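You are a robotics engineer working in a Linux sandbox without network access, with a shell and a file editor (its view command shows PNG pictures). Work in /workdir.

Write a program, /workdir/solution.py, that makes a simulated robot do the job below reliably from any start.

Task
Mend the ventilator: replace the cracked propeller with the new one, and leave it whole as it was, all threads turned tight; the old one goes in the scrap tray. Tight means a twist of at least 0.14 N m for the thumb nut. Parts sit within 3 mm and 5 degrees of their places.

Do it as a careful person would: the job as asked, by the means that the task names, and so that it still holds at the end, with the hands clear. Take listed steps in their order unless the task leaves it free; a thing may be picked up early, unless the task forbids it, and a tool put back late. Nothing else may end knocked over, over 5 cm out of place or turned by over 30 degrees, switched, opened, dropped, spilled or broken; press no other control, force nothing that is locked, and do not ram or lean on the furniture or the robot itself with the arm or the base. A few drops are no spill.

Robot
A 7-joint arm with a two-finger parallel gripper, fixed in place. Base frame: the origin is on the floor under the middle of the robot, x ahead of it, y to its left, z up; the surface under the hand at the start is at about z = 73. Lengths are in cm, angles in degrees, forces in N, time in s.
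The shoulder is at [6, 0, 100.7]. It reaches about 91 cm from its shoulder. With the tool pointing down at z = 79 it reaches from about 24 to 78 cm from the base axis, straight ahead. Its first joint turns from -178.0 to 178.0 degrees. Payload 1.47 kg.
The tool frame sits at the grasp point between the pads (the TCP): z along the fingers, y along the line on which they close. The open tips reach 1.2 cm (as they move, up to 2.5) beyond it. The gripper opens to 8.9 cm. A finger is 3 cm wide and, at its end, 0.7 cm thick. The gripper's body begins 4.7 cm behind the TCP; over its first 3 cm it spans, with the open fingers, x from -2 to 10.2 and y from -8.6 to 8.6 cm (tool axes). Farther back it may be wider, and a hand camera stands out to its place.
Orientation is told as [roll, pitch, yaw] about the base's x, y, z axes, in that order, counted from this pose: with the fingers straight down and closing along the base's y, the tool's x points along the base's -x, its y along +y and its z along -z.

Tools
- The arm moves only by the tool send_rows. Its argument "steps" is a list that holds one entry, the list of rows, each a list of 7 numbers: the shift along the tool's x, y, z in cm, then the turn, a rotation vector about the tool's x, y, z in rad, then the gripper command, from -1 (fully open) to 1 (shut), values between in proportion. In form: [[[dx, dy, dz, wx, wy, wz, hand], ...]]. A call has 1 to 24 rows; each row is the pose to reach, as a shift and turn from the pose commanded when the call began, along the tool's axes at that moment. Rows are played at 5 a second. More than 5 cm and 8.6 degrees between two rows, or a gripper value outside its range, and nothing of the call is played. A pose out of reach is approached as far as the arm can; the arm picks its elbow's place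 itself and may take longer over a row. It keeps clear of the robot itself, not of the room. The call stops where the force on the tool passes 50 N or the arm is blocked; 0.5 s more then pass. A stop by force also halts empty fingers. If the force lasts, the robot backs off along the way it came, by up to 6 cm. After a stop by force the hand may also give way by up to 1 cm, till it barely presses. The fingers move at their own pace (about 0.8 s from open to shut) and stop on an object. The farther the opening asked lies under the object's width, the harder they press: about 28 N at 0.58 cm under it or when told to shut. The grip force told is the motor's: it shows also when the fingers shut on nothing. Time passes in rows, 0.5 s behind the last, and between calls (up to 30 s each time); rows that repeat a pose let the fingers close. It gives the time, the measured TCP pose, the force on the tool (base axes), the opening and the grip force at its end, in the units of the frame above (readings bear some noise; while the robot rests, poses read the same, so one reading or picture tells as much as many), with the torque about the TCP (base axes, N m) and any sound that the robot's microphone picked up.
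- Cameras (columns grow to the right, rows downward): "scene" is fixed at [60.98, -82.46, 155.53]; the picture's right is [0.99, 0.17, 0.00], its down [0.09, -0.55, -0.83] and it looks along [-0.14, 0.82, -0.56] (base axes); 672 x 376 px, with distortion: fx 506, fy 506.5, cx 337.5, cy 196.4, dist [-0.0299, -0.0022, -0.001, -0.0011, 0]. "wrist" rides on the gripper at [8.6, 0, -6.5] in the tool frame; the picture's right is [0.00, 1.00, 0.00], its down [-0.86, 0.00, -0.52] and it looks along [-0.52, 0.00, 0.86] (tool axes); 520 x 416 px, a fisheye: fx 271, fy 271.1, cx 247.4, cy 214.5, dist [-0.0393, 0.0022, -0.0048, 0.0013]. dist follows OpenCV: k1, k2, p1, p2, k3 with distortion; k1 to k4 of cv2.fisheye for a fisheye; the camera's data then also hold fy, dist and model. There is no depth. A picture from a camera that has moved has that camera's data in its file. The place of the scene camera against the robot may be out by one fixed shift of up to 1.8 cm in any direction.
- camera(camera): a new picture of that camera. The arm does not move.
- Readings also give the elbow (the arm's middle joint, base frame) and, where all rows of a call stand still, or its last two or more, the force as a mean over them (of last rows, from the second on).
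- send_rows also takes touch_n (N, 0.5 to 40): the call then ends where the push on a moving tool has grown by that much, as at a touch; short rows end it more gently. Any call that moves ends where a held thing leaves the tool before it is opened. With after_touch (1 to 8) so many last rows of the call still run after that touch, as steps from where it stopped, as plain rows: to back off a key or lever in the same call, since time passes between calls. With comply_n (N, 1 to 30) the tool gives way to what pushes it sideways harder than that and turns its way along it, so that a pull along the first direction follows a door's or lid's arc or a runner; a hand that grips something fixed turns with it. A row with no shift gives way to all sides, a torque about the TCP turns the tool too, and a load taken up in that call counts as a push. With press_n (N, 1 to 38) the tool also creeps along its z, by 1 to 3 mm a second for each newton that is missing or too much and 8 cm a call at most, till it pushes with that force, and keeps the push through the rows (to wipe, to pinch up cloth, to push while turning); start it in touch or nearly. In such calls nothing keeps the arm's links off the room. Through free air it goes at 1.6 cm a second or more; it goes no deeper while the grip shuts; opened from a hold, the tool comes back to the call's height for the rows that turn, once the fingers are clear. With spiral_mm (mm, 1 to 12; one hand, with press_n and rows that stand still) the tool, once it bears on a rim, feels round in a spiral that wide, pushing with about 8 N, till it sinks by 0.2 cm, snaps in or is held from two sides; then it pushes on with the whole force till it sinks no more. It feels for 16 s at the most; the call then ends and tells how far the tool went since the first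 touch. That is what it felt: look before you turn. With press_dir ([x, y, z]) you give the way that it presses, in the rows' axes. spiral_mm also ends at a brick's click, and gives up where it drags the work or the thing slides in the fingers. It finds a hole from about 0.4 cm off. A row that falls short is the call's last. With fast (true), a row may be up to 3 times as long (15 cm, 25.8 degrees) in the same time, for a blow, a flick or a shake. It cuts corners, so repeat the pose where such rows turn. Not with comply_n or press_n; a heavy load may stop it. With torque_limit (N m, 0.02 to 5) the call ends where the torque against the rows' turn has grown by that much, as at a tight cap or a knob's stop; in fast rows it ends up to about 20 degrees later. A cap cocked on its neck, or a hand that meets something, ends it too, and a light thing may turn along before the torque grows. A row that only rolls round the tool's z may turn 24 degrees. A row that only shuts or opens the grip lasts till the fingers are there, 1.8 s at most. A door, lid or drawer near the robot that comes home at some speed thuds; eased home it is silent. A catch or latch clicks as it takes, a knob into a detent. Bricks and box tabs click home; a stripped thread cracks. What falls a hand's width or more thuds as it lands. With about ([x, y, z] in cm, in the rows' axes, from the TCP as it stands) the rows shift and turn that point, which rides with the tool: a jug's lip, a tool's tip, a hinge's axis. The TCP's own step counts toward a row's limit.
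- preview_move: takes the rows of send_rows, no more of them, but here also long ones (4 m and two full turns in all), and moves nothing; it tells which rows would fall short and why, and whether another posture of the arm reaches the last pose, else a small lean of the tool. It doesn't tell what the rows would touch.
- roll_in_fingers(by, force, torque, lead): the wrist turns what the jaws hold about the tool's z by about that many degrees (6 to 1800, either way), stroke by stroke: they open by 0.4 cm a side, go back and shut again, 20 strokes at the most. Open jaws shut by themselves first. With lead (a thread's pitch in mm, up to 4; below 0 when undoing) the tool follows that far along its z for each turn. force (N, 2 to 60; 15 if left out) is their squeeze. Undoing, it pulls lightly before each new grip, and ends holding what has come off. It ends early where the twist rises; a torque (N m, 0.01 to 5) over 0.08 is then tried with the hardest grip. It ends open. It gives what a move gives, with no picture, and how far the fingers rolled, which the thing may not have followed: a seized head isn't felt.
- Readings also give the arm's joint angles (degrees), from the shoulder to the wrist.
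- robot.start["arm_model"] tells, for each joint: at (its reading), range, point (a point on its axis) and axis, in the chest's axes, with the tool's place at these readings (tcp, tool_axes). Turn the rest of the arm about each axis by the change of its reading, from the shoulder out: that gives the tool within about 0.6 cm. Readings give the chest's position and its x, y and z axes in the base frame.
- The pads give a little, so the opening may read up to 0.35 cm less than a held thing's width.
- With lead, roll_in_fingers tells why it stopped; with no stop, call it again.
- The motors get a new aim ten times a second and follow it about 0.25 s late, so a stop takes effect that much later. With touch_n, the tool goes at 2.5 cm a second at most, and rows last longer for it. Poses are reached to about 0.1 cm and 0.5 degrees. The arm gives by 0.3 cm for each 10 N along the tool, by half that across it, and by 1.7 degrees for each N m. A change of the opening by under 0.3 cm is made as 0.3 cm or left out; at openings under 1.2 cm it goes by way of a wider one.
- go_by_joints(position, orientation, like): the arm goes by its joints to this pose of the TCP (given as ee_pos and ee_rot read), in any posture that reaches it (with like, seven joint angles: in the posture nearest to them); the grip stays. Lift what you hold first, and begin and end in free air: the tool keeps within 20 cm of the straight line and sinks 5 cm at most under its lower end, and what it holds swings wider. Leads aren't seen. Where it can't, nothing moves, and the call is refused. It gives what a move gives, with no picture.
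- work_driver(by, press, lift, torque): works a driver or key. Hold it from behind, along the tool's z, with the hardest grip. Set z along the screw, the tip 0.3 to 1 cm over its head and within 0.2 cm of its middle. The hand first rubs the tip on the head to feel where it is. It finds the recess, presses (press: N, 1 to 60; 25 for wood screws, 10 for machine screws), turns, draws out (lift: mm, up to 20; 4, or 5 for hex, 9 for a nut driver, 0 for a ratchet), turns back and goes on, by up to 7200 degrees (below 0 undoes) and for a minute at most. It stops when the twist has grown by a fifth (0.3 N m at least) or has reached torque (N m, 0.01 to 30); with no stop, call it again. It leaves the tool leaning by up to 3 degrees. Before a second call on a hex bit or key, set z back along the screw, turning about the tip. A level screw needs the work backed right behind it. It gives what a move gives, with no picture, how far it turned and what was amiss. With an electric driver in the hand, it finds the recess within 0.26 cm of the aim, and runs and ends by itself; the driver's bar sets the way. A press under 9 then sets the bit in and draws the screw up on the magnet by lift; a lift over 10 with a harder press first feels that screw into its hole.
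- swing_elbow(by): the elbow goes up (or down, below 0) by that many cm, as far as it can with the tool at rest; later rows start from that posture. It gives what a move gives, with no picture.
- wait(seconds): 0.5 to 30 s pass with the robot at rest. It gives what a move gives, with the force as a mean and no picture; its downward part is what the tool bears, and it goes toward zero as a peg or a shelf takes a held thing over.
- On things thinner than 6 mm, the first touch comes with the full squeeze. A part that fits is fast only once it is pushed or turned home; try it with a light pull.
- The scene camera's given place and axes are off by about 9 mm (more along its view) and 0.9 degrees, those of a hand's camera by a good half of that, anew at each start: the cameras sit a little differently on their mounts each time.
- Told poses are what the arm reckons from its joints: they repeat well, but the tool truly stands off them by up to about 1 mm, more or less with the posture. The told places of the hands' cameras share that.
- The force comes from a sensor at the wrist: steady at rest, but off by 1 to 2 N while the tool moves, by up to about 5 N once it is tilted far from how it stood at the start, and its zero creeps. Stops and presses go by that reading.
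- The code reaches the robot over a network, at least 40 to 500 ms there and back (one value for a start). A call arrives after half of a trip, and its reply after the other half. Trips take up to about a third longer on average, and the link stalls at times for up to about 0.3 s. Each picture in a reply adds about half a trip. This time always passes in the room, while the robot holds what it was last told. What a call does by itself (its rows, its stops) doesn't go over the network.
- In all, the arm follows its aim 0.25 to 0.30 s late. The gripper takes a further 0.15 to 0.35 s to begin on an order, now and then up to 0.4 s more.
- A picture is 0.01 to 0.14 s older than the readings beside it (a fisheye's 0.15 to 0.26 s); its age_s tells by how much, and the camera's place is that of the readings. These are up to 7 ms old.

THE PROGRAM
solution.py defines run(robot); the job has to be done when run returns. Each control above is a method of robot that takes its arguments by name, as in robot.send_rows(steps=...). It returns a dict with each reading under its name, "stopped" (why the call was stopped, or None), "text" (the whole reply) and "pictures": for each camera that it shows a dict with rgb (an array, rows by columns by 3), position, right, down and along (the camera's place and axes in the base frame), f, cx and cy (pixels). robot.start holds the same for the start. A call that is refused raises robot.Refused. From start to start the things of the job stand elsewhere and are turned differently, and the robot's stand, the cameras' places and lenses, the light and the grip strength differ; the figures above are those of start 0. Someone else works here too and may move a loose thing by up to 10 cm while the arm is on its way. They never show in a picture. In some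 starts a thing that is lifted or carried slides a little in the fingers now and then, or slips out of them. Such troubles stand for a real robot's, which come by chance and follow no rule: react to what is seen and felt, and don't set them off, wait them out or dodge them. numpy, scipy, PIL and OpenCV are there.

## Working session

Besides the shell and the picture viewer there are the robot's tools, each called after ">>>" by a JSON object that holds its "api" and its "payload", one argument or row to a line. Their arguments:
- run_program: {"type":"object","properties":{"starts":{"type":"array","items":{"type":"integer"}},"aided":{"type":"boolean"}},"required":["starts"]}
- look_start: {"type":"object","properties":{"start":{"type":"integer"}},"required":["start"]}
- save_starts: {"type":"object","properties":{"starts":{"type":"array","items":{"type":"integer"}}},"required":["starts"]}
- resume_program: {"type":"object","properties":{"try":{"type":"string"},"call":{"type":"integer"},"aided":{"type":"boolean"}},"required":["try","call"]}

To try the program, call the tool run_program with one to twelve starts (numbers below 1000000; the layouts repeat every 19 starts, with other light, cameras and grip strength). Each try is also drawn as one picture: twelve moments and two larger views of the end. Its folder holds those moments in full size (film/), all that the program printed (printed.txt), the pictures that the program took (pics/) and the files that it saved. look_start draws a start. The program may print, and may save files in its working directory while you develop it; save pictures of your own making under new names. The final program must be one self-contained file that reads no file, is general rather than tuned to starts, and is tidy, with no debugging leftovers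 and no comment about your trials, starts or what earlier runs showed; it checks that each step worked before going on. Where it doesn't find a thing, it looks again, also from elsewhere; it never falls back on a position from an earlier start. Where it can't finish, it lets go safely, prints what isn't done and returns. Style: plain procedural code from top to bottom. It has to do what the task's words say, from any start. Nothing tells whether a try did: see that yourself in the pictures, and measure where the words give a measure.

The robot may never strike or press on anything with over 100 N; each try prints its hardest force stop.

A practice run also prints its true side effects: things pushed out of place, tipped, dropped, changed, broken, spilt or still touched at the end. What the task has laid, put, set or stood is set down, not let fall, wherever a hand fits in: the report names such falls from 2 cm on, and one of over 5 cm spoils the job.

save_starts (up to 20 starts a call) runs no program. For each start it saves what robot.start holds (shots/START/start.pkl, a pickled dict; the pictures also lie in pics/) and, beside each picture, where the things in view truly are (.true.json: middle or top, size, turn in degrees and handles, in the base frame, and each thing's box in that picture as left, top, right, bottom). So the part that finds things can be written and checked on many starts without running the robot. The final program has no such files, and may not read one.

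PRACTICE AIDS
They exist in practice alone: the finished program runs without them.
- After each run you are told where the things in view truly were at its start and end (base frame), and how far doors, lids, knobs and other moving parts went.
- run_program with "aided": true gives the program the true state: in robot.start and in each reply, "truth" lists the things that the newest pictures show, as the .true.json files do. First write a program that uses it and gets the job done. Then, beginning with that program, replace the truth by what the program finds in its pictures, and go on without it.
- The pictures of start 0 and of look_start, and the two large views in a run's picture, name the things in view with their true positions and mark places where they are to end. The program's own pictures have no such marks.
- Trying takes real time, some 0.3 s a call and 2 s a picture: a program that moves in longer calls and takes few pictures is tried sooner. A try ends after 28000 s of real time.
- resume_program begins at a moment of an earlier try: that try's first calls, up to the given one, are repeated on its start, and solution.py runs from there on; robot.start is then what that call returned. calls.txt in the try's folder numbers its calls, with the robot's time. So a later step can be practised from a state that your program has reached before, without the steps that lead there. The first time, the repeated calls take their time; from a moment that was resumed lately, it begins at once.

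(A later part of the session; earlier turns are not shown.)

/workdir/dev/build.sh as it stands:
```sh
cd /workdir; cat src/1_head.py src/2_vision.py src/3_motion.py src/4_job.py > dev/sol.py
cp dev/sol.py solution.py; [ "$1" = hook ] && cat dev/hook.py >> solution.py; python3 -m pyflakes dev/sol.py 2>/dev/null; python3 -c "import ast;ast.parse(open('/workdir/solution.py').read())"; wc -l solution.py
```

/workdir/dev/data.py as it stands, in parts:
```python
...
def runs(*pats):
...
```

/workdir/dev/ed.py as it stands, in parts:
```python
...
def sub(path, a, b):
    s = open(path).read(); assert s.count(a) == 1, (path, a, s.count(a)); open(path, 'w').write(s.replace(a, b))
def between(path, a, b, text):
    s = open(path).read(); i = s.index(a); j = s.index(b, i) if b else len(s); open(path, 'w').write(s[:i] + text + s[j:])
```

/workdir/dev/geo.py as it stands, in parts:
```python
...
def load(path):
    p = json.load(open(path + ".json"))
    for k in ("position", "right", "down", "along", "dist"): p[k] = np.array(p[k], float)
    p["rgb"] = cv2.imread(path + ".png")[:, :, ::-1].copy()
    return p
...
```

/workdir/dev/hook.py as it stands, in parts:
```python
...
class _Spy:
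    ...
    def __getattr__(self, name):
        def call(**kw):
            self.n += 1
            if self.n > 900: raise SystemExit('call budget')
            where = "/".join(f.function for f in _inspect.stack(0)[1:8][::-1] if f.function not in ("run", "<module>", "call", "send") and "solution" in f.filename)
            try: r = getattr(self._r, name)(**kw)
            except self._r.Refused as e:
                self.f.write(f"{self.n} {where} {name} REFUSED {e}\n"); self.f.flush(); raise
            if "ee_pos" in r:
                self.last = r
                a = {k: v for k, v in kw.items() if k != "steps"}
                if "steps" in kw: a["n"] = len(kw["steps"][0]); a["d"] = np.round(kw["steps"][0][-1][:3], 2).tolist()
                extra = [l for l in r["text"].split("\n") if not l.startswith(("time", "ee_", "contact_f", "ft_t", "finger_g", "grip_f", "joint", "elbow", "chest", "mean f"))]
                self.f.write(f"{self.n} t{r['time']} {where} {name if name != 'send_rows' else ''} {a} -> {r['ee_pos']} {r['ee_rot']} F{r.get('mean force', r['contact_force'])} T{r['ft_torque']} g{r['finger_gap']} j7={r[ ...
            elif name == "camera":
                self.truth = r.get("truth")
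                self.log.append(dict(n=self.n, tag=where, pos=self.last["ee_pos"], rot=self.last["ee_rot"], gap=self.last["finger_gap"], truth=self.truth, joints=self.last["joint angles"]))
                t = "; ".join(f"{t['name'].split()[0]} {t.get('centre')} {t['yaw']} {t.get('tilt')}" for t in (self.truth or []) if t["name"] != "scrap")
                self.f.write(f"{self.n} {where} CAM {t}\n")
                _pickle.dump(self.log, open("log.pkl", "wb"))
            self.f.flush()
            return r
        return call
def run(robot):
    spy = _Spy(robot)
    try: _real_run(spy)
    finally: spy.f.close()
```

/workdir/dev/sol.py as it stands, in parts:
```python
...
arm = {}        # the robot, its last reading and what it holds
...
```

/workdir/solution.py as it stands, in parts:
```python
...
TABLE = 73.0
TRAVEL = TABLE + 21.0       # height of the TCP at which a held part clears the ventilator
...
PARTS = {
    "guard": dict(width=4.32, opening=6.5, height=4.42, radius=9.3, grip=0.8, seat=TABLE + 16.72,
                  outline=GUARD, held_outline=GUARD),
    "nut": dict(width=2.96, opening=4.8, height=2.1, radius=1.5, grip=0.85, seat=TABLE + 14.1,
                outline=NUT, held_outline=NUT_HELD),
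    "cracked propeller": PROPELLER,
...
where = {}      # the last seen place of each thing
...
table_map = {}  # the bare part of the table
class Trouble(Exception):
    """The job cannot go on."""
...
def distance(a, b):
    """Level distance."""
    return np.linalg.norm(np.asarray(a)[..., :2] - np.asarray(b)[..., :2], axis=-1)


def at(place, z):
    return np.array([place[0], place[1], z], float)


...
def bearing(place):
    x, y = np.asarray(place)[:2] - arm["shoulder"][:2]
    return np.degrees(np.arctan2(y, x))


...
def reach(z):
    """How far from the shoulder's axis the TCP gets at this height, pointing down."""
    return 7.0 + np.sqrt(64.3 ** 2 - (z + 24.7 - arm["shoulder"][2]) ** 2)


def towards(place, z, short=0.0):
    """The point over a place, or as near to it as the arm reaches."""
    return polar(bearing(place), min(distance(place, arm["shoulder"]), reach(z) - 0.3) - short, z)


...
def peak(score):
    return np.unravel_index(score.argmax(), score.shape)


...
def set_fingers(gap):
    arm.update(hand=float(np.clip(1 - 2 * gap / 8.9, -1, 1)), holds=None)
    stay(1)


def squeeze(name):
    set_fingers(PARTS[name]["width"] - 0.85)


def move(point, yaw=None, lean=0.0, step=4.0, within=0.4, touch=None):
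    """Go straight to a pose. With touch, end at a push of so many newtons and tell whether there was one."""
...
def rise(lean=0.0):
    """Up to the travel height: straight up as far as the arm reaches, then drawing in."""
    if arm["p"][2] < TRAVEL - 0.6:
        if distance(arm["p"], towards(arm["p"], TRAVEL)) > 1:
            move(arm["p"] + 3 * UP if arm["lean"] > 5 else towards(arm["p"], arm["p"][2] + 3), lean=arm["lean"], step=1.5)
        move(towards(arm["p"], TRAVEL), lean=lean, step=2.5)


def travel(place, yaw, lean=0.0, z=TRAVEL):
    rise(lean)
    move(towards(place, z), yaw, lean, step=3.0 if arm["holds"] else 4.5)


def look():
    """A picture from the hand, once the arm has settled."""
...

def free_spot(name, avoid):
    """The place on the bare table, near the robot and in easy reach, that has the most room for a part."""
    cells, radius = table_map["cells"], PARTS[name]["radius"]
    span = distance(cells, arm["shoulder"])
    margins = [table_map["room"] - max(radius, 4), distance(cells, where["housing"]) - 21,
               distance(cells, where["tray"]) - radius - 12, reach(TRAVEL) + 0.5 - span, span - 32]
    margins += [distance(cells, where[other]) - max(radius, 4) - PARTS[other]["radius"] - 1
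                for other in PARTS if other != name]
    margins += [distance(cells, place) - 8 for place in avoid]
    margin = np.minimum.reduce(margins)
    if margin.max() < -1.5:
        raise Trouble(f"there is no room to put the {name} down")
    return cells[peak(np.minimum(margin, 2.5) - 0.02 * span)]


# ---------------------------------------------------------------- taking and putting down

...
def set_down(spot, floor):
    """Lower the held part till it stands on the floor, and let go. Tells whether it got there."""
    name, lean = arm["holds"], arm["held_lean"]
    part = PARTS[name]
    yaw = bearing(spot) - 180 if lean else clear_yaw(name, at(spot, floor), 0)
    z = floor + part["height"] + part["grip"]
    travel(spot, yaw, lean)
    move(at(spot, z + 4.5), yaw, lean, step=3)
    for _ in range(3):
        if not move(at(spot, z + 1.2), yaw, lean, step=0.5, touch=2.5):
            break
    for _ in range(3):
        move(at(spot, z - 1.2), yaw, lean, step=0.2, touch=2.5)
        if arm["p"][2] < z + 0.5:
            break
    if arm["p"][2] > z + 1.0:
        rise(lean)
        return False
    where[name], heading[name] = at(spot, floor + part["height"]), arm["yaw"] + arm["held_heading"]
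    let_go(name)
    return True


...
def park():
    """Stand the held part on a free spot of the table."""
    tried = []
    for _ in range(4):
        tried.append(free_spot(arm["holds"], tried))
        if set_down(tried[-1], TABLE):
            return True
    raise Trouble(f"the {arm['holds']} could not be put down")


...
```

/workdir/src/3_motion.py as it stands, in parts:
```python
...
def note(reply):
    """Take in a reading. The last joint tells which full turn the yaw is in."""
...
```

View /workdir/runs/023_start53/film.png

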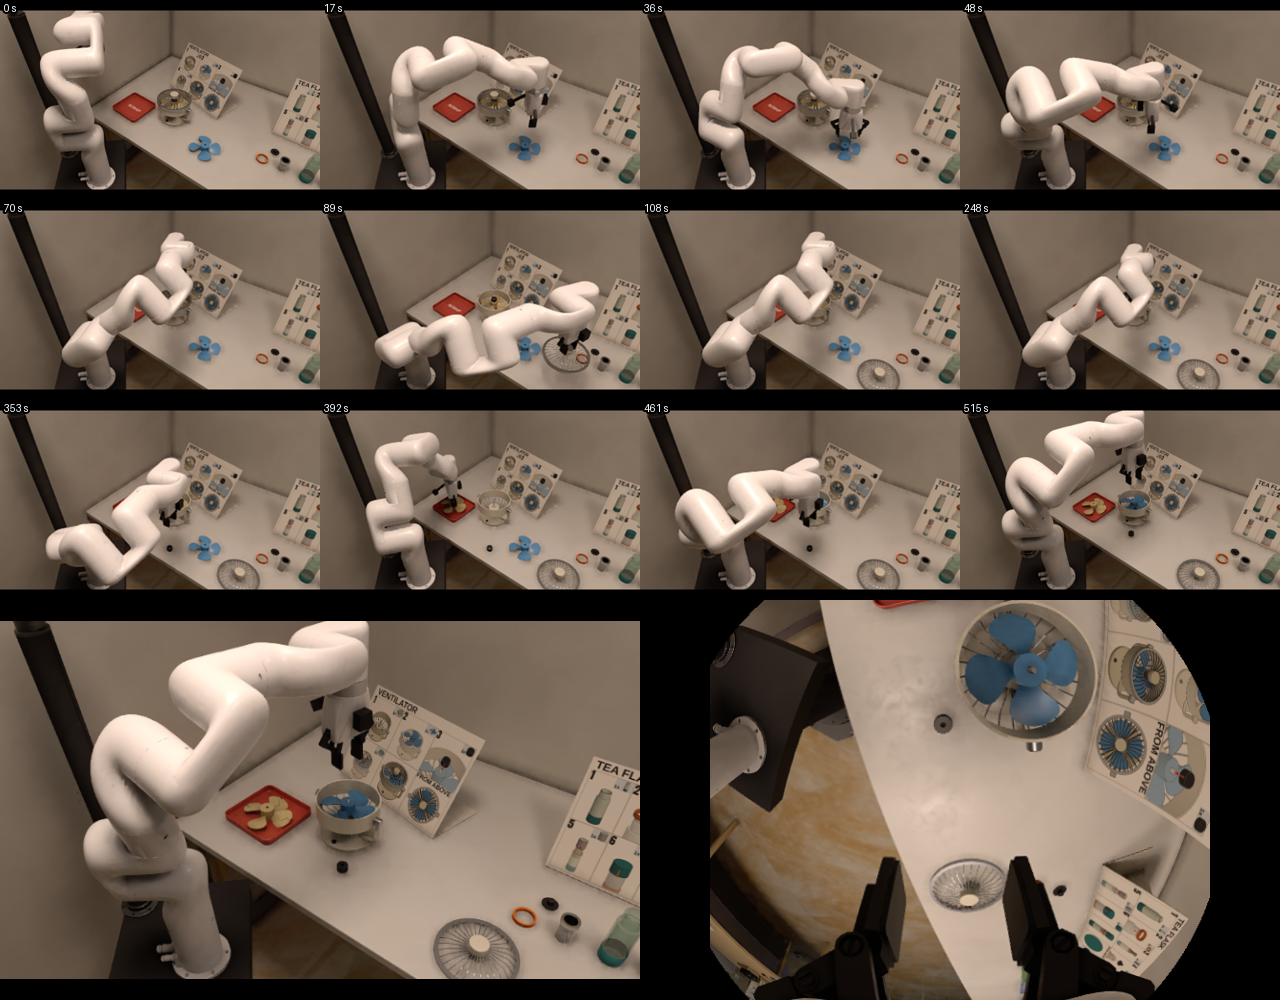

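View /workdir/runs/023_start53/pics/237_wrist.png

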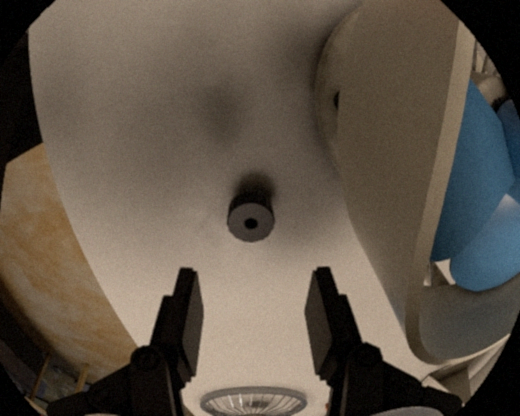

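```bash
cd /workdir; cat dev/data.py; cat dev/ed.py; ls dev; python3 - <<'E'
import json,glob
f=sorted(glob.glob('/workdir/shots/0/pics/*.true.json'))
print(f)
print(json.dumps(json.load(open(f[0])))[:2500])
E
```

```text
import pickle, glob, numpy as np, cv2
def logs(*pats):
    out = {}
    for pat in pats:
        for d in glob.glob(f"/workdir/runs/{pat}_start*"):
            try: out[int(d.split("start")[1])] = pickle.load(open(d + "/log.pkl", "rb"))
            except FileNotFoundError: pass
    return dict(sorted(out.items()))
def T(l, name):
    for t in l["truth"]:
        if t["name"] == name: return t
def sheet(tiles, cols, path="/workdir/pics/a.png", sc=1.0):
    tiles = [cv2.resize(t, None, fx=sc, fy=sc, interpolation=cv2.INTER_AREA if sc < 1 else cv2.INTER_CUBIC) for t in tiles]
    while len(tiles) % cols: tiles.append(tiles[0] * 0)
    cv2.imwrite(path, np.vstack([np.hstack(tiles[i:i + cols]) for i in range(0, len(tiles), cols)])[:, :, ::-1])
def label(im, s):
    im = np.ascontiguousarray(im); cv2.putText(im, str(s), (5, 20), 0, 0.7, (0, 255, 0), 2); return im
import json
from scipy.spatial.transform import Rotation as _Rot
class Entry(dict):
    def __missing__(self, k):
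        if k == "pic":
            base = self["file"]
            p = json.load(open(base + ".json"))
            for q in ("position", "right", "down", "along", "dist"): p[q] = np.array(p[q], float)
            p["rgb"] = cv2.imread(base + ".png")[:, :, ::-1].copy()
            return p
        raise KeyError(k)
def runs(*pats):
    out = {}
    for pat in pats:
        for d in sorted(glob.glob(f"/workdir/runs/{pat}_start*"), key=lambda d: int(d.split("start")[1])):
            try: L = [Entry(l, dir=d) for l in pickle.load(open(d + "/log.pkl", "rb"))]
            except FileNotFoundError: continue
            files = sorted(glob.glob(d + "/pics/*_wrist.png"), key=lambda f: int(f.split("/")[-1].split("_")[0]))[1:]
            for l, f in zip(L, files): l["file"] = f[:-4]
            for l in L:
                l["p"] = np.array(l["pos"], float); l["R"] = _Rot.from_euler("xyz", l["rot"], degrees=True).as_matrix() @ np.diag([-1.0, 1, -1])
            out[d.split("/")[-1]] = L
    return out
H, Vn, M, J = ('/workdir/src/' + f for f in ('1_head.py', '2_vision.py', '3_motion.py', '4_job.py'))
def sub(path, a, b):
    s = open(path).read(); assert s.count(a) == 1, (path, a, s.count(a)); open(path, 'w').write(s.replace(a, b))
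def between(path, a, b, text):
    s = open(path).read(); i = s.index(a); j = s.index(b, i) if b else len(s); open(path, 'w').write(s[:i] + text + s[j:])
a1.py
base.py
build.sh
data.py
e1.py
e2.py
e3.py
e4.py
e5.py
e6.py
e7.py
e8.py
e9.py
ed.py
ev.py
geo.py
hook.py
lab.py
m14.pkl
maps.py
mcache.pkl
mont.py
mounts.pkl
pr.sh
sol.py
t1.py
t2.py
t3.py
t4.py
t5.py
t6.py
t7.py
t8.py
t9.py
tr.sh
u1.py
u2.py
u3.py
u4.py
u5.py
vis.py
w1.py
w2.py
w3.py
w4.py
w5.py
w6.py
w7.py
x1.py
['/workdir/shots/0/pics/000_scene.true.json', '/workdir/shots/0/pics/000_wrist.true.json']
{"time_s": 0.0, "things": [{"name": "ventilator", "centre": [51.2, 29.4, 79.6], "size": [21.6, 17.6, 13.3], "yaw": -76.0, "tilt": 0, "foot_top_z": [73.0, 86.3], "box": [332, 167, 400, 240]}, {"name": "new propeller", "centre": [70.1, 5.3, 74.6], "size": [15.3, 15.3, 3.2], "yaw": 91.0, "tilt": 0, "foot_top_z": [73.0, 76.2], "box": [400, 267, 468, 316]}, {"name": "thumb nut", "centre": [51.2, 29.4, 86.1], "size": [3.0, 3.0, 2.1], "yaw": -76.0, "tilt": 0, "foot_top_z": [85.0, 87.1], "box": [360, 181, 372, 190]}, {"name": "wire guard", "centre": [51.2, 29.4, 87.5], "size": [18.4, 18.4, 4.4], "yaw": -76.0, "tilt": 0, "foot_top_z": [85.3, 89.7], "box": [331, 165, 402, 206]}, {"name": "cracked propeller", "centre": [51.2, 29.4, 83.4], "size": [15.3, 15.3, 3.2], "yaw": -76.0, "tilt": 0, "foot_top_z": [81.8, 85.0], "box": [341, 179, 394, 201]}, {"name": "scrap", "top": [28.0, 53.3, 73.4], "size": [18.4, 18.4], "yaw": -55.0}]}
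```

```bash
cd /workdir; cat > dev/y1.py <<'E'
import sys,pickle; sys.path.insert(0,'/workdir/dev')
from data import *
from scipy.spatial.transform import Rotation as Ro
s=pickle.load(open('/workdir/shots/0/start.pkl','rb')); m=s['arm_model']
print({k:np.round(v,2).tolist() for k,v in m.items()})
def pts(q):
    P=np.array(m['point'],float); A=np.array(m['axis'],float); t=np.array(m['tcp'],float)
    P=np.vstack([P,t])
    for i in range(7):
        R=Ro.from_rotvec(A[i]/np.linalg.norm(A[i])*np.radians(q[i]-m['at'][i]))
        P[i+1:]=P[i]+R.apply(P[i+1:]-P[i]); 
        if i<6: A[i+1:]=R.apply(A[i+1:])
    return P+s['chest position']
for k,L in runs('016','017','023').items():
    z=np.array([pts(l['joints'])[3] for l in L])[3:]
    i=z[:,2].argmin()
    print(k,'min elbow',np.round(z[i],1),L[i+3]['tag'][-40:],L[i+3]['joints'],'median',np.median(z[:,2]).round(0))
E
python3 dev/y1.py
```

```text
Traceback (most recent call last):
  File "/workdir/dev/y1.py", line 5, in <module>
    print({k:np.round(v,2).tolist() for k,v in m.items()})
             ~~~~~~~~^^^^^
numpy._core._exceptions._UFuncOutputCastingError: Cannot cast ufunc 'multiply' output from dtype('float64') to dtype('bool') with casting rule 'same_kind'
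```

```bash
cd /workdir; sed -i 's/^print({k.*$/print(m)/' dev/y1.py; python3 dev/y1.py
```

```text
{'at': [68.76, -34.24, -33.0, 116.81, -17.93, 92.9, -140.33], 'range': [[-175.0, 175.0], [-116.0, 118.0], [-175.0, 175.0], [-3.0, 181.0], [-175.0, 175.0], [-95.0, 178.0], [-175.0, 175.0]], 'point': [[6.0, 0.0, 0.0], [6.0, 0.0, 0.0], [0.03, -15.37, 24.22], [4.01, -13.01, 26.7], [31.6, 6.76, 35.73], [31.6, 6.76, 35.73], [37.44, 11.58, 26.01]], 'axis': [[0.0, 0.0, 1.0], [-0.9321, 0.3623, 0.0], [-0.2038, -0.5245, 0.8267], [-0.6187, 0.7234, 0.3064], [0.7691, 0.6372, 0.0484], [-0.6379, 0.7701, -0.0012], [-0.001, -0.0023, -1.0]], 'slides': [False, False, False, False, False, False, False], 'tcp': [37.42, 11.55, 11.03], 'tool_axes': [[-1.0, 0.0005, 0.001], [0.0005, 1.0, -0.0023], [-0.001, -0.0023, -1.0]]}
016_start20 min elbow [ 32.9   9.5 109.4] prepare/calibrate/look [26.3, 65.2, -40.5, 45.5, 36.7, 78.5, 98.0] median 127.0
016_start21 min elbow [ 27.2  14.9 115.4] prepare/calibrate/look [43.9, 53.3, -48.4, 75.0, 40.0, 68.8, 89.9] median 129.0
016_start23 min elbow [ 26.2  15.8 115.8] prepare/calibrate/look [47.1, 52.5, -49.7, 77.6, 40.3, 68.1, 89.3] median 127.0
016_start24 min elbow [ 21.3  19.3 117.4] /handle/take/approach/locate/search/look [59.1, 47.6, -38.1, 59.5, 27.7, 80.8, -103.6] median 121.0
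016_start25 min elbow [ 32.   -3.1 114.9] put_guard_on/handle/take/approach/look [-9.8, 51.7, 15.4, 72.4, -14.4, 57.6, -112.0] median 123.0
016_start26 min elbow [ 13.8 -25.3 114.4] prepare/calibrate/look [96.8, -66.6, -65.1, 134.1, -56.3, 90.1, -113.1] median 128.0
016_start27 min elbow [ 32.4  -3.6 113.9] put_guard_on/handle/take/approach/look [-10.9, 53.8, 15.6, 68.9, -14.8, 59.1, -113.6] median 120.0
016_start28 min elbow [ 31.2   3.2 116.2] w_propeller_on/handle/take/approach/look [2.6, 49.1, 23.2, 81.1, -21.3, 54.3, -125.2] median 123.0
016_start29 min elbow [ 32.8  -2.3 113.4] put_guard_on/handle/take/approach/look [-3.4, 54.7, -8.2, 68.5, 8.6, 47.5, -3.7] median 128.0
016_start31 min elbow [ 26.3 -20.6 107.9] put_guard_on/handle/take/approach/look [124.4, -73.4, -103.4, 88.5, -72.7, 77.5, -85.9] median 125.0
016_start35 min elbow [ 17.9 -22.6 116. ] prepare/calibrate/look [107.0, -63.0, -64.9, 135.1, -53.7, 86.7, -114.6] median 128.0
016_start36 min elbow [ 31.9  12.1 108.9] w_propeller_on/handle/take/approach/look [24.1, 63.9, 4.7, 55.4, -5.9, 43.6, 2.7] median 115.0
017_start24 min elbow [ 28.   11.9 116.9] ked_propeller/locate_housing/search/look [21.8, 48.3, 32.8, 56.2, -24.2, 81.5, -135.9] median 120.0
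017_start30 min elbow [ 32.8   7.9 110.9] w_propeller_on/handle/take/approach/look [12.6, 60.4, 21.2, 59.6, -20.4, 63.6, -69.9] median 121.0
017_start32 min elbow [3.170e+01 1.000e-01 1.157e+02] put_guard_on/handle/take/approach/look [-3.2, 49.9, 17.1, 76.2, -16.1, 56.5, -112.8] median 124.0
017_start33 min elbow [ 27.2  13.6 116.6] prepare/calibrate/look [42.1, 51.1, -51.9, 81.8, 41.5, 67.5, 87.7] median 128.0
017_start34 min elbow [ 14.6 -24.2 115.7] prepare/calibrate/look [98.8, -63.5, -65.7, 133.9, -54.8, 87.4, -114.5] median 128.0
017_start37 min elbow [ 32.3   6.7 113. ] w_propeller_on/handle/take/approach/look [11.3, 55.8, 16.0, 66.9, -15.0, 59.4, -65.6] median 118.0
017_start38 min elbow [ 28.3  12.8 115.7] prepare/calibrate/look [39.2, 53.1, -52.5, 78.9, 42.7, 68.9, 88.1] median 127.0
017_start39 min elbow [ 32.8   9.4 109.6] prepare/calibrate/look [26.0, 64.7, -39.4, 45.8, 35.9, 78.3, 97.8] median 126.0
017_start40 min elbow [ 26.8  14.9 115.9] prepare/calibrate/look [44.5, 52.1, -48.4, 77.0, 39.7, 68.0, 89.6] median 130.0
017_start41 min elbow [ 27.3  14.2 115.9] w_propeller_on/handle/take/approach/look [-138.7, -51.2, 139.5, 86.7, 37.4, 56.2, -175.3] median 123.0
017_start42 min elbow [ 25.8  15.9 116.2] prepare/calibrate/look [47.9, 51.8, -50.3, 79.2, 41.0, 67.8, 88.5] median 126.0
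017_start43 min elbow [ 22.1  18.8 117.2] /handle/take/approach/locate/search/look [55.9, 47.5, -32.9, 57.6, 24.0, 80.7, -102.1] median 120.0
023_start44 min elbow [ 32.1  -3.1 114.6] put_guard_on/handle/take/approach/look [-9.8, 52.3, 15.5, 71.3, -14.1, 58.3, -112.8] median 123.0
023_start45 min elbow [ 29.4  -3.5 118.8] put_guard_on/handle/take/approach/look [-8.7, 42.5, 0.8, 87.1, -0.8, 50.4, -117.5] median 128.0
023_start46 min elbow [ 31.7  12.7 108.6] prepare/calibrate/look [34.4, 67.9, -50.4, 45.2, 46.2, 81.1, 95.1] median 120.0
023_start47 min elbow [ 31.5   2.4 115.9] w_propeller_on/handle/take/approach/look [-0.1, 50.1, 27.2, 80.9, -25.6, 55.3, -121.8] median 123.0
023_start48 min elbow [ 31.7  -4.6 115. ] put_guard_on/handle/take/approach/look [-12.1, 51.3, 10.1, 72.3, -9.1, 57.2, -115.8] median 129.0
023_start49 min elbow [ 32.7   7.9 111.1] w_propeller_on/handle/take/approach/look [12.5, 60.0, 21.3, 60.4, -20.9, 62.7, -69.4] median 121.0
023_start50 min elbow [ 26.1 -21.  107.1] put_guard_on/handle/take/approach/look [123.5, -75.4, -100.9, 89.5, -75.3, 79.4, -84.7] median 125.0
023_start51 min elbow [ 3.170e+01 -1.000e-01  1.157e+02] put_guard_on/handle/take/approach/look [-3.6, 50.0, 17.2, 75.9, -15.5, 56.5, -113.6] median 124.0
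023_start52 min elbow [ 28.2  16.2 112. ] w_propeller_on/handle/take/approach/look [-134.6, -62.0, 122.2, 83.0, 54.7, 65.8, -118.3] median 126.0
023_start53 min elbow [ 16.  -23.9 115.3] prepare/calibrate/look [101.9, -64.1, -67.0, 131.6, -55.9, 88.5, -114.5] median 128.0
023_start54 min elbow [ 18.9 -21.7 116.4] prepare/calibrate/look [109.7, -61.6, -66.9, 132.5, -54.0, 86.1, -115.6] median 128.0
023_start55 min elbow [ 31.8  14.5 103.5] w_propeller_on/handle/take/approach/look [28.4, 74.5, 5.4, 40.9, -6.8, 36.7, 2.3] median 115.0
```

```bash
cd /workdir; cp -r src old/src_023; python3 - <<'E'
s=open('dev/hook.py').read()
s=s.replace(''' j7={r['joint angles'][6]} ''',''' e{r['elbow'][2]:.0f} j7={r['joint angles'][6]} ''')
i=s.index('def run(robot):')
s=s[:i]+'''def _dumping(f):
    def step():
        state = dict(n=arm["robot"].n, arm={k: v for k, v in arm.items() if k not in ("robot", "reply")}, eye=eye, where=where, heading=heading, table_map=table_map)
        _pickle.dump(state, open(f"state_{f.__name__}.pkl", "wb"))
        arm["robot"].f.write(f"# {f.__name__} after call {arm['robot'].n}\\n")
        return f()
    return step
for _n in ("remove_guard", "remove_nut", "scrap_cracked_propeller", "put_new_propeller_on", "put_nut_on", "put_guard_on"):
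    globals()[_n] = _dumping(globals()[_n])
def _restore(robot, path):
    state = _pickle.load(open(path, "rb"))
    for k in ("arm", "eye", "where", "heading", "table_map"):
        globals()[k].clear(); globals()[k].update(state[k])
    arm["robot"] = robot; robot.last = robot.start; note(robot.start)
def run(robot):
    spy = _Spy(robot)
    try: globals().get("_test", _real_run)(spy)
    finally: spy.f.close()
'''
open('dev/hook.py','w').write(s)
E
sh dev/build.sh hook; cat dev/tr.sh
```

```text
1052 solution.py
#!/bin/sh
# usage: tr.sh run from to [width]
awk -v a=$2 -v b=$3 '$1>=a && $1<=b' /workdir/runs/$1/trace.txt | sed -e 's/put_new_propeller_on\///; s/put_nut_on\///; s/handle\///; s/put_guard_on\///; s/remove_guard\///; s/remove_nut\///; s/scrap_cracked_propeller\///; s/the force on the tool changed.*/TOUCH/; s/ventilator None[^;]*;//' | cut -c1-${4:-220}
```

>>> {"api": "run_program", "payload": {
  "starts": [56,57,58,59,60,61],
  "aided": true
}}

```text
start 56: the program ran to its end; ended at 702 s after 252 calls; force stops 0; side effects: none; picture: runs/024_start56/film.png
truly, at the start (base frame, cm): ventilator middle [54.2, 47.9, 79.6], turned -33.0 degrees; new propeller middle [69.1, 24.6, 74.6], turned 38.0 degrees; thumb nut middle [54.2, 47.9, 86.1], turned -33.0 degrees; wire guard middle [54.2, 47.9, 87.5], turned -33.0 degrees; cracked propeller middle [54.2, 47.9, 83.4], turned -33.0 degrees; scrap top [28.3, 58.9, 73.4], turned -64.0 degrees; scrap tray middle [28.3, 58.9, 74.2], turned -64.0 degrees
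truly, at the end (base frame, cm): ventilator middle [54.2, 47.9, 79.6], turned -33.0 degrees; new propeller middle [54.1, 47.9, 83.4], turned 53.0 degrees; thumb nut middle [54.2, 47.9, 86.1], turned 28.0 degrees; wire guard middle [54.2, 47.9, 87.5], turned -33.0 degrees; cracked propeller middle [28.2, 59.1, 75.0], turned 42.0 degrees; scrap top [28.3, 58.9, 73.4], turned -64.0 degrees
The ventilator is mended.

start 57: the program ran to its end; ended at 763 s after 251 calls; force stops 0; side effects: none; picture: runs/024_start57/film.png
truly, at the start (base frame, cm): ventilator middle [51.2, 29.4, 79.6], turned -76.0 degrees; new propeller middle [70.1, 5.3, 74.6], turned 91.0 degrees; thumb nut middle [51.2, 29.4, 86.1], turned -76.0 degrees; wire guard middle [51.2, 29.4, 87.5], turned -76.0 degrees; cracked propeller middle [51.2, 29.4, 83.4], turned -76.0 degrees; scrap top [28.0, 53.3, 73.4], turned -55.0 degrees
truly, at the end (base frame, cm): ventilator middle [51.2, 29.4, 79.6], turned -76.0 degrees; new propeller middle [51.2, 29.4, 83.4], turned 96.0 degrees; thumb nut middle [51.2, 29.4, 86.1], turned -18.0 degrees; wire guard middle [51.2, 29.4, 87.5], turned -80.0 degrees; cracked propeller middle [27.7, 53.2, 75.0], turned -53.0 degrees; scrap top [28.0, 53.3, 73.4], turned -55.0 degrees
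The ventilator is mended.

start 58: the program ran to its end; ended at 762 s after 285 calls; force stops 0; side effects: none; picture: runs/024_start58/film.png
truly, at the start (base frame, cm): ventilator middle [50.2, 24.9, 79.6], turned -47.0 degrees; new propeller middle [76.8, 13.0, 74.6], turned -132.0 degrees; thumb nut middle [50.2, 24.9, 86.1], turned -47.0 degrees; wire guard middle [50.2, 24.9, 87.5], turned -47.0 degrees; cracked propeller middle [50.2, 24.9, 83.4], turned -47.0 degrees; scrap top [25.2, 43.2, 73.4], turned -42.0 degrees; ventilator leaflet middle [62.0, 51.5, 86.3], turned -62.0 degrees
truly, at the end (base frame, cm): ventilator middle [50.2, 24.9, 79.6], turned -47.0 degrees; new propeller middle [50.2, 24.9, 83.4], turned -143.0 degrees; thumb nut middle [50.2, 24.9, 86.1], turned 16.0 degrees; wire guard middle [50.2, 24.9, 87.5], turned -47.0 degrees; cracked propeller middle [25.2, 43.4, 75.0], turned 39.0 degrees; scrap top [25.2, 43.2, 73.4], turned -42.0 degrees
The ventilator is mended.

start 59: the program ran to its end; ended at 660 s after 248 calls; force stops 0; side effects: none; picture: runs/024_start59/film.png
truly, at the start (base frame, cm): ventilator middle [43.2, 28.9, 79.6], turned -49.0 degrees; new propeller middle [68.7, 15.2, 74.6], turned -94.0 degrees; thumb nut middle [43.2, 28.9, 86.1], turned -49.0 degrees; wire guard middle [43.2, 28.9, 87.5], turned -49.0 degrees; cracked propeller middle [43.2, 28.9, 83.4], turned -49.0 degrees; scrap top [20.0, 43.8, 73.4], turned -52.0 degrees
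truly, at the end (base frame, cm): ventilator middle [43.1, 28.8, 79.6], turned -49.0 degrees; new propeller middle [43.1, 28.9, 83.4], turned -144.0 degrees; thumb nut middle [43.1, 28.8, 86.1], turned 13.0 degrees; wire guard middle [43.1, 28.8, 87.5], turned -48.0 degrees; cracked propeller middle [19.8, 43.8, 75.0], turned 43.0 degrees; scrap top [20.0, 43.8, 73.4], turned -52.0 degrees; scrap tray middle [20.0, 43.8, 74.2], turned -52.0 degrees
The ventilator is mended.

start 60: the program ran to its end; ended at 739 s after 247 calls; force stops 0; side effects: none; picture: runs/024_start60/film.png
truly, at the start (base frame, cm): ventilator middle [53.8, 32.5, 79.6], turned -40.0 degrees; new propeller middle [66.9, 12.0, 74.6], turned 20.0 degrees; thumb nut middle [53.8, 32.5, 86.1], turned -40.0 degrees; wire guard middle [53.8, 32.5, 87.5], turned -40.0 degrees; cracked propeller middle [53.8, 32.5, 83.4], turned -40.0 degrees; scrap top [32.5, 49.3, 73.4], turned -12.0 degrees; scrap tray middle [32.5, 49.3, 74.2], turned -12.0 degrees
truly, at the end (base frame, cm): ventilator middle [53.8, 32.5, 79.6], turned -40.0 degrees; new propeller middle [53.7, 32.5, 83.4], turned -52.0 degrees; thumb nut middle [53.8, 32.5, 86.1], turned -159.0 degrees; wire guard middle [53.8, 32.5, 87.5], turned -45.0 degrees; cracked propeller middle [32.4, 49.3, 75.0], turned 35.0 degrees; scrap top [32.5, 49.3, 73.4], turned -12.0 degrees; scrap tray middle [32.5, 49.3, 74.2], turned -12.0 degrees
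The ventilator is mended.

start 61: the program ran to its end; ended at 691 s after 258 calls; force stops 0; side effects: none; picture: runs/024_start61/film.png
truly, at the start (base frame, cm): ventilator middle [47.6, 36.7, 79.6], turned -71.0 degrees; new propeller middle [68.0, 16.3, 74.6], turned 124.0 degrees; thumb nut middle [47.6, 36.7, 86.1], turned -71.0 degrees; wire guard middle [47.6, 36.7, 87.5], turned -71.0 degrees; cracked propeller middle [47.6, 36.7, 83.4], turned -71.0 degrees; scrap top [23.9, 50.0, 73.4], turned -52.0 degrees
truly, at the end (base frame, cm): ventilator middle [47.6, 36.7, 79.6], turned -72.0 degrees; new propeller middle [47.6, 36.6, 83.4], turned -169.0 degrees; thumb nut middle [47.6, 36.7, 86.1], turned -2.0 degrees; wire guard middle [47.6, 36.7, 87.5], turned -76.0 degrees; cracked propeller middle [24.0, 50.2, 75.0], turned -56.0 degrees; scrap top [23.9, 50.0, 73.4], turned -52.0 degrees; scrap tray middle [23.9, 50.0, 74.2], turned -52.0 degrees
The cracked propeller is not in the fingers; looking for it.
The ventilator is mended.
```

```bash
cd /workdir/dev; python3 - <<'E'
from ed import *
between(J,'def free_spot','# ---------------------------------------------------------------- taking','''def free_spot(name, avoid, lean):
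    """The place on the bare table, near the robot and in easy reach, that has the most room for a part
    and for the hand, which lies back towards the robot when it leans."""
    cells, radius = table_map["cells"], PARTS[name]["radius"]
    span, back = distance(cells, arm["shoulder"]), np.sin(np.radians(lean))
    hand = cells + (arm["shoulder"][:2] - cells) * (10 * back / (span + 1))[..., None]
    margins = [table_map["room"] - max(radius, 4), distance(cells, where["tray"]) - radius - 12,
               reach(TRAVEL) + 0.5 - span, span - 32 - 22 * back]
    for places, room in ((cells, max(radius, 4)), (hand, 9 * back)):
        margins.append(distance(places, where["housing"]) - 21)
        margins += [distance(places, where[other]) - PARTS[other]["radius"] - room - 1 for other in PARTS if other != name]
    margins += [distance(cells, place) - 8 for place in avoid]
    margin = np.minimum.reduce(margins)
    if margin.max() < -1.5:
        raise Trouble(f"there is no room to put the {name} down")
    return cells[peak(np.minimum(margin, 2.5) - 0.02 * span)]


''')
sub(J,'free_spot(arm["holds"], tried)','free_spot(arm["holds"], tried, arm["held_lean"])')
sub(J,'''    travel(spot, yaw, lean)
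    move(at(spot, z + 4.5), yaw, lean, step=3)
''','''    travel(spot, yaw, arm["lean"] * (arm["lean"] > 5))
    move(at(spot, z + 4.5), yaw, lean, step=3)
''')
E
cd /workdir; grep '^#' runs/024_start57/trace.txt runs/024_start59/trace.txt runs/024_start56/trace.txt; head -5 runs/024_start57/calls.txt; grep -c . runs/024_start57/calls.txt
cat > dev/drv1.py <<'E'

def _nut():
    look()
    return [t for t in arm["robot"].truth if t["name"] == "thumb nut"][0]
def _test(robot):
    _restore(robot, "/workdir/dev/state.pkl")
    set_fingers(4.8)
    yaw = None
    for k in range(5):
        travel(where["nut"], bearing(where["nut"]) - 180)
        t = _nut(); print(k, t)
        place = where["nut"] = at(t["centre"], TABLE + 2.1)
        if k:
            for turn, dz, off in ((-20, 0, (0, 0)), (-75, 0, (5, 3)), (-130, 10, (-6, 4)), (-240, 0, (0, 0)), (-215, -11, (0, 0)), (-130, -11, (0, 0)), (-90, -11, (0, 0))):
                move(towards(place + at(off, 0), TRAVEL + dz), bearing(place) + turn); look()
        if k == 4: break
        yaw = bearing(place) - 180
        for h in (7, 2.8):
            move(at(place, TABLE + 2.95 + h), yaw, within=0.1); look()
        move(at(place, TABLE + 2.95), yaw, step=0.5, touch=3); look()
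        squeeze("nut")
        arm.update(holds="nut", held_heading=0, held_lean=65)
        rise(); look()
        park()
        print("spot", where["nut"])
E
cp runs/024_start57/state_put_nut_on.pkl dev/state.pkl; sh dev/build.sh hook; cat dev/drv1.py >> solution.py
```

```text
runs/024_start57/trace.txt:# remove_guard after call 44
runs/024_start57/trace.txt:# remove_nut after call 67
runs/024_start57/trace.txt:# scrap_cracked_propeller after call 92
runs/024_start57/trace.txt:# put_new_propeller_on after call 133
runs/024_start57/trace.txt:# put_nut_on after call 168
runs/024_start57/trace.txt:# put_guard_on after call 216
runs/024_start59/trace.txt:# remove_guard after call 47
runs/024_start59/trace.txt:# remove_nut after call 69
runs/024_start59/trace.txt:# scrap_cracked_propeller after call 94
runs/024_start59/trace.txt:# put_new_propeller_on after call 131
runs/024_start59/trace.txt:# put_nut_on after call 165
runs/024_start59/trace.txt:# put_guard_on after call 214
runs/024_start56/trace.txt:# remove_guard after call 44
runs/024_start56/trace.txt:# remove_nut after call 65
runs/024_start56/trace.txt:# scrap_cracked_propeller after call 90
runs/024_start56/trace.txt:# put_new_propeller_on after call 130
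runs/024_start56/trace.txt:# put_nut_on after call 166
runs/024_start56/trace.txt:# put_guard_on after call 215
1 1.4 s send_rows
2 3.2 s go_by_joints
3 4.5 s send_rows
4 5.9 s wait
5 6.3 s camera
251
1055 solution.py
```

>>> {"api": "resume_program", "payload": {
  "try": "024_start57",
  "call": 168,
  "aided": true
}}

```text
start 57: the program crashed; ended at 576 s after 64 calls; force stops 0; side effects: none; picture: runs/025_start57/film.png
truly, at the start (base frame, cm): ventilator middle [51.2, 29.4, 79.6], turned -76.0 degrees; new propeller middle [70.1, 5.3, 74.6], turned 91.0 degrees; thumb nut middle [51.2, 29.4, 86.1], turned -76.0 degrees; wire guard middle [51.2, 29.4, 87.5], turned -76.0 degrees; cracked propeller middle [51.2, 29.4, 83.4], turned -76.0 degrees; scrap top [28.0, 53.3, 73.4], turned -55.0 degrees
truly, at the end (base frame, cm): ventilator middle [51.2, 29.4, 79.6], turned -76.0 degrees; new propeller middle [51.2, 29.4, 83.4], turned 96.0 degrees; thumb nut middle [73.2, -14.9, 74.0], turned -65.0 degrees; wire guard middle [50.5, 6.9, 75.2], turned -75.0 degrees; cracked propeller middle [27.7, 53.2, 75.0], turned -53.0 degrees; seal ring middle [84.1, -2.1, 73.5], turned -135.0 degrees; tea strainer middle [90.5, -8.5, 76.2], turned -135.0 degrees; strainer cap middle [91.9, 0.7, 74.0], turned -135.0 degrees; tea flask middle [98.3, -14.8, 80.4], turned -135.0 degrees
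0 {'name': 'thumb nut', 'centre': [27.2, 27.2, 74.0], 'size': [3.0, 3.0, 2.1], 'yaw': -30.0, 'tilt': 0, 'foot_top_z': [73.0, 75.1]}
spot [ 66.49613514 -15.25610299  75.1       ]
1 {'name': 'thumb nut', 'centre': [67.6, -15.6, 74.5], 'size': [3.0, 3.0, 2.1], 'yaw': -108.0, 'tilt': 90, 'foot_top_z': [73.0, 76.0]}
Traceback (most recent call last):
  File "solution.py", line 1054, in run
    try: globals().get("_test", _real_run)(spy)
         ~~~~~~~~~~~~~~~~~~~~~~~~~~~~~~~~~^^^^^
  File "solution.py", line 1079, in _test
    park()
    ~~~~^^
  File "solution.py", line 770, in park
    if set_down(tried[-1], TABLE):
       ~~~~~~~~^^^^^^^^^^^^^^^^^^
  File "solution.py", line 743, in set_down
    move(at(spot, z + 4.5), yaw, lean, step=3)
    ~~~~^^^^^^^^^^^^^^^^^^^^^^^^^^^^^^^^^^^^^^
  File "solution.py", line 447, in move
    stopped = send(rows, **options)["stopped"]
              ~~~~^^^^^^^^^^^^^^^^^
  File "solution.py", line 420, in send
    return note(arm["robot"].send_rows(steps=steps, **options))
  File "solution.py", line 410, in note
    raise Slipped
<run_path>.Slipped
```

```bash
cd /workdir; grep -v CAM runs/025_start57/trace.txt | grep -v 'wait' | cut -c1-250; grep CAM runs/025_start57/trace.txt | grep -o 'thumb[^;]*'
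```

```text
1 t464.3 _test/set_fingers/stay  {'n': 1, 'd': [0.0, 0.0, 0.0]} -> [51.25, 29.29, 94.03] [0.0, 0.1, -29.4] F[0.09, 0.4, -0.2] T[-0.05, -0.01, -0.02] g4.76 e127 j7=-108.2 
2 t468.0 _test/travel/move  {'n': 14, 'd': [19.82, -13.63, 0.06]} -> [27.26, 27.18, 93.93] [0.2, 0.1, -128.2] F[0.2, 0.4, 0.0] T[-0.06, 0.02, -0.03] g4.76 e127 j7=-21.6 
5 t471.8 _test/move  {'n': 4, 'd': [-0.04, -0.09, 10.99]} -> [27.12, 27.18, 82.99] [0.1, 0.0, -128.1] F[-0.3, 0.5, 0.0] T[-0.07, -0.05, -0.01] g4.76 e129 j7=-18.2 
8 t475.4 _test/move  {'n': 3, 'd': [0.04, 0.03, 4.25]} -> [27.19, 27.2, 78.72] [-0.2, 0.2, -127.7] F[0.1, 0.2, -0.3] T[-0.03, 0.0, -0.02] g4.76 e130 j7=-9.4 
11 t479.9 _test/move  {'touch_n': 3, 'n': 7, 'd': [-0.0, 0.0, 2.78]} -> [27.2, 27.19, 75.96] [0.0, -0.2, -127.9] F[-0.2, 0.6, 0.1] T[-0.08, -0.04, -0.02] g4.76 e129 j7=14.6 
14 t484.3 _test/squeeze/set_fingers/stay  {'n': 1, 'd': [0.0, 0.0, 0.0]} -> [27.2, 27.18, 75.96] [0.1, -0.2, -127.8] F[-0.09, 0.51, 0.08] T[-0.06, -0.01, -0.02] g2.96 e129 j7=14.6 
15 t487.1 _test/rise/move  {'n': 9, 'd': [-0.06, 0.03, -18.04]} -> [27.23, 27.18, 94.05] [0.1, -0.2, -127.9] F[0.1, 0.6, -0.1] T[-0.07, 0.01, -0.02] g2.96 e127 j7=-23.3 
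18 t494.3 _test/park/set_down/travel/move  {'n': 21, 'd': [-9.36, 57.05, 0.15]} -> [66.38, -15.31, 93.69] [-0.2, 0.1, 166.0] F[0.3, 0.8, 0.1] T[-0.11, 0.03, -0.02] g2.96 e122 j7=7.7 
19 t497.3 _test/park/set_down/move  {'n': 9, 'd': [0.08, -0.03, 13.24]} -> [66.51, -15.23, 80.52] [0.1, 64.8, 165.7] F[0.7, 0.6, 0.4] T[-0.03, 0.14, -0.14] g2.96 e116 j7=24.5 
20 t499.8 _test/park/set_down/move  {'touch_n': 2.5, 'n': 8, 'd': [-3.05, 0.03, 1.43]} -> [66.52, -15.25, 77.15] [0.1, 64.8, 165.6] F[1.0, 0.8, 0.5] T[-0.04, 0.16, -0.17] g2.96 e113 j7=24.5 
21 t503.0 _test/park/set_down/move  {'touch_n': 2.5, 'n': 14, 'd': [-2.18, 0.01, 1.0]} -> [66.52, -15.28, 75.6] [-0.2, 65.5, 165.8] F[0.5, 0.6, 0.8] T[-0.04, 0.11, -0.16] g2.96 e111 j7=24.5 stopped in row 11: the force on the tool changed by as much 
22 t504.5 _test/park/set_down/let_go/set_fingers/stay  {'n': 1, 'd': [0.0, 0.0, 0.0]} -> [66.52, -15.27, 75.61] [0.1, 65.0, 166.2] F[0.66, 0.54, 0.53] T[-0.03, 0.14, -0.14] g4.76 e111 j7=24.5 
23 t506.3 _test/park/set_down/let_go/move  {'n': 4, 'd': [2.27, 0.0, -1.06]} -> [66.5, -15.31, 78.06] [0.1, 65.0, 166.1] F[0.6, 0.7, 0.9] T[-0.02, 0.17, -0.15] g4.76 e113 j7=24.2 
24 t509.9 _test/park/set_down/let_go/rise/move  {'n': 9, 'd': [14.45, 0.01, -6.74]} -> [66.39, -15.36, 94.01] [-0.2, 0.3, 166.2] F[0.1, 0.4, 0.2] T[-0.05, 0.01, -0.02] g4.76 e122 j7=9.1 
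25 t511.3 _test/travel/move  {'n': 2, 'd': [0.08, -0.13, 0.01]} -> [66.49, -15.25, 93.91] [0.0, -0.2, 165.7] F[0.3, 0.3, 0.0] T[-0.04, 0.05, -0.01] g4.76 e122 j7=9.8 
28 t519.2 _test/move  {'n': 21, 'd': [1.15, 0.07, -0.08]} -> [67.64, -15.57, 94.08] [0.0, -0.3, -34.4] F[0.2, 0.3, 0.3] T[-0.04, 0.02, -0.02] g4.76 e119 j7=-141.0 
29 t520.6 _test/move  {'n': 2, 'd': [0.02, -0.05, 0.08]} -> [67.56, -15.56, 94.08] [0.2, 0.4, -33.9] F[0.1, 0.7, -0.2] T[-0.11, 0.01, -0.02] g4.76 e119 j7=-141.8 
32 t525.2 _test/move  {'n': 8, 'd': [-2.53, 5.29, 0.06]} -> [72.63, -12.64, 94.04] [0.0, -0.1, -89.5] F[0.0, 0.5, 0.9] T[-0.06, 0.0, -0.01] g4.76 e115 j7=-89.0 
35 t530.0 _test/move  {'n': 8, 'd': [1.12, -11.05, -10.03]} -> [61.56, -11.53, 103.94] [0.1, 0.1, -144.1] F[0.6, 0.5, 0.2] T[-0.05, 0.1, -0.01] g4.76 e126 j7=-37.8 
38 t536.0 _test/move  {'n': 15, 'd': [2.51, 6.76, 9.93]} -> [67.54, -15.64, 94.02] [0.1, 0.1, 105.7] F[-0.3, 0.6, 0.0] T[-0.08, -0.04, -0.01] g4.76 e122 j7=66.7 
41 t540.0 _test/move  {'n': 5, 'd': [-0.04, -0.08, 11.05]} -> [67.72, -15.59, 83.0] [0.1, 0.1, 130.9] F[-0.1, 0.4, 0.1] T[-0.06, 0.0, -0.02] g4.76 e119 j7=45.6 
44 t545.4 _test/move  {'n': 12, 'd': [-0.09, 0.08, 0.04]} -> [67.56, -15.6, 82.96] [0.0, 0.2, -144.4] F[0.4, 0.4, 0.1] T[-0.05, 0.05, -0.02] g4.76 e118 j7=-32.9 
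47 t549.5 _test/move  {'n': 6, 'd': [0.04, 0.04, -0.05]} -> [67.61, -15.57, 83.0] [0.2, 0.2, -104.2] F[0.6, 0.6, 0.1] T[-0.08, 0.09, -0.02] g4.76 e117 j7=-70.1 
50 t555.0 _test/move  {'n': 12, 'd': [-0.05, 0.0, 0.06]} -> [67.59, -15.67, 82.99] [0.0, -0.3, 166.1] F[0.1, 0.6, 0.4] T[-0.09, 0.02, -0.02] g4.76 e118 j7=13.3 
53 t558.5 _test/move  {'n': 3, 'd': [0.02, -0.08, 4.24]} -> [67.59, -15.59, 78.75] [0.0, -0.1, 165.6] F[-0.1, 0.7, 0.2] T[-0.1, -0.02, -0.02] g4.76 e117 j7=14.6 
56 t562.9 _test/move  {'touch_n': 3, 'n': 7, 'd': [0.02, 0.02, 2.8]} -> [67.66, -15.6, 75.91] [0.0, -0.1, 165.6] F[0.0, 0.1, 0.1] T[-0.01, 0.0, -0.02] g4.76 e116 j7=15.1 
59 t566.8 _test/squeeze/set_fingers/stay  {'n': 1, 'd': [0.0, 0.0, 0.0]} -> [67.63, -15.61, 75.9] [-0.1, 0.4, 165.6] F[0.39, 0.62, 0.17] T[-0.08, 0.07, -0.02] g3.04 e116 j7=15.1 
60 t569.5 _test/rise/move  {'n': 9, 'd': [0.13, -0.03, -18.1]} -> [67.7, -15.57, 94.04] [0.1, -0.2, 165.7] F[-0.3, 0.9, 0.2] T[-0.12, -0.04, -0.02] g3.04 e121 j7=10.9 
63 t572.9 _test/park/set_down/travel/move  {'n': 2, 'd': [-1.24, -0.01, 0.03]} -> [66.55, -15.26, 93.97] [0.0, 0.2, 166.2] F[0.3, 0.5, 0.0] T[-0.07, 0.04, -0.02] g3.04 e122 j7=10.5 
64 t576.3 _test/park/set_down/move  {'n': 9, 'd': [-0.1, 0.01, 13.52]} -> [66.44, -15.18, 80.53] [0.1, 64.6, 165.7] F[0.5, 0.2, 0.4] T[0.0, 0.1, -0.08] g2.07 e112 j7=43.5 stopped in row 9: the held thing left the tool; the commanded pose is now the m
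thumb [27.2, 27.2, 74.0] -30.0 0
thumb [27.2, 27.2, 74.0] -30.0 0
thumb [27.2, 27.2, 74.0] -30.0 0
thumb [27.2, 27.2, 74.0] -30.0 0
thumb [27.2, 27.2, 92.1] -30.0 0
thumb [67.6, -15.6, 74.5] -108.0 90
thumb [67.6, -15.6, 74.5] -108.0 90
thumb [67.6, -15.6, 74.5] -108.0 90
thumb [67.6, -15.6, 74.5] -108.0 90
thumb [67.6, -15.6, 74.5] -108.0 90
thumb [67.6, -15.6, 74.5] -108.0 90
thumb [67.6, -15.6, 74.5] -108.0 90
thumb [67.6, -15.6, 74.5] -108.0 90
thumb [67.6, -15.6, 74.5] -108.0 90
thumb [67.6, -15.6, 74.5] -108.0 90
thumb [67.6, -15.6, 74.5] -108.0 90
thumb [67.7, -15.5, 92.6] -102.0 90
```

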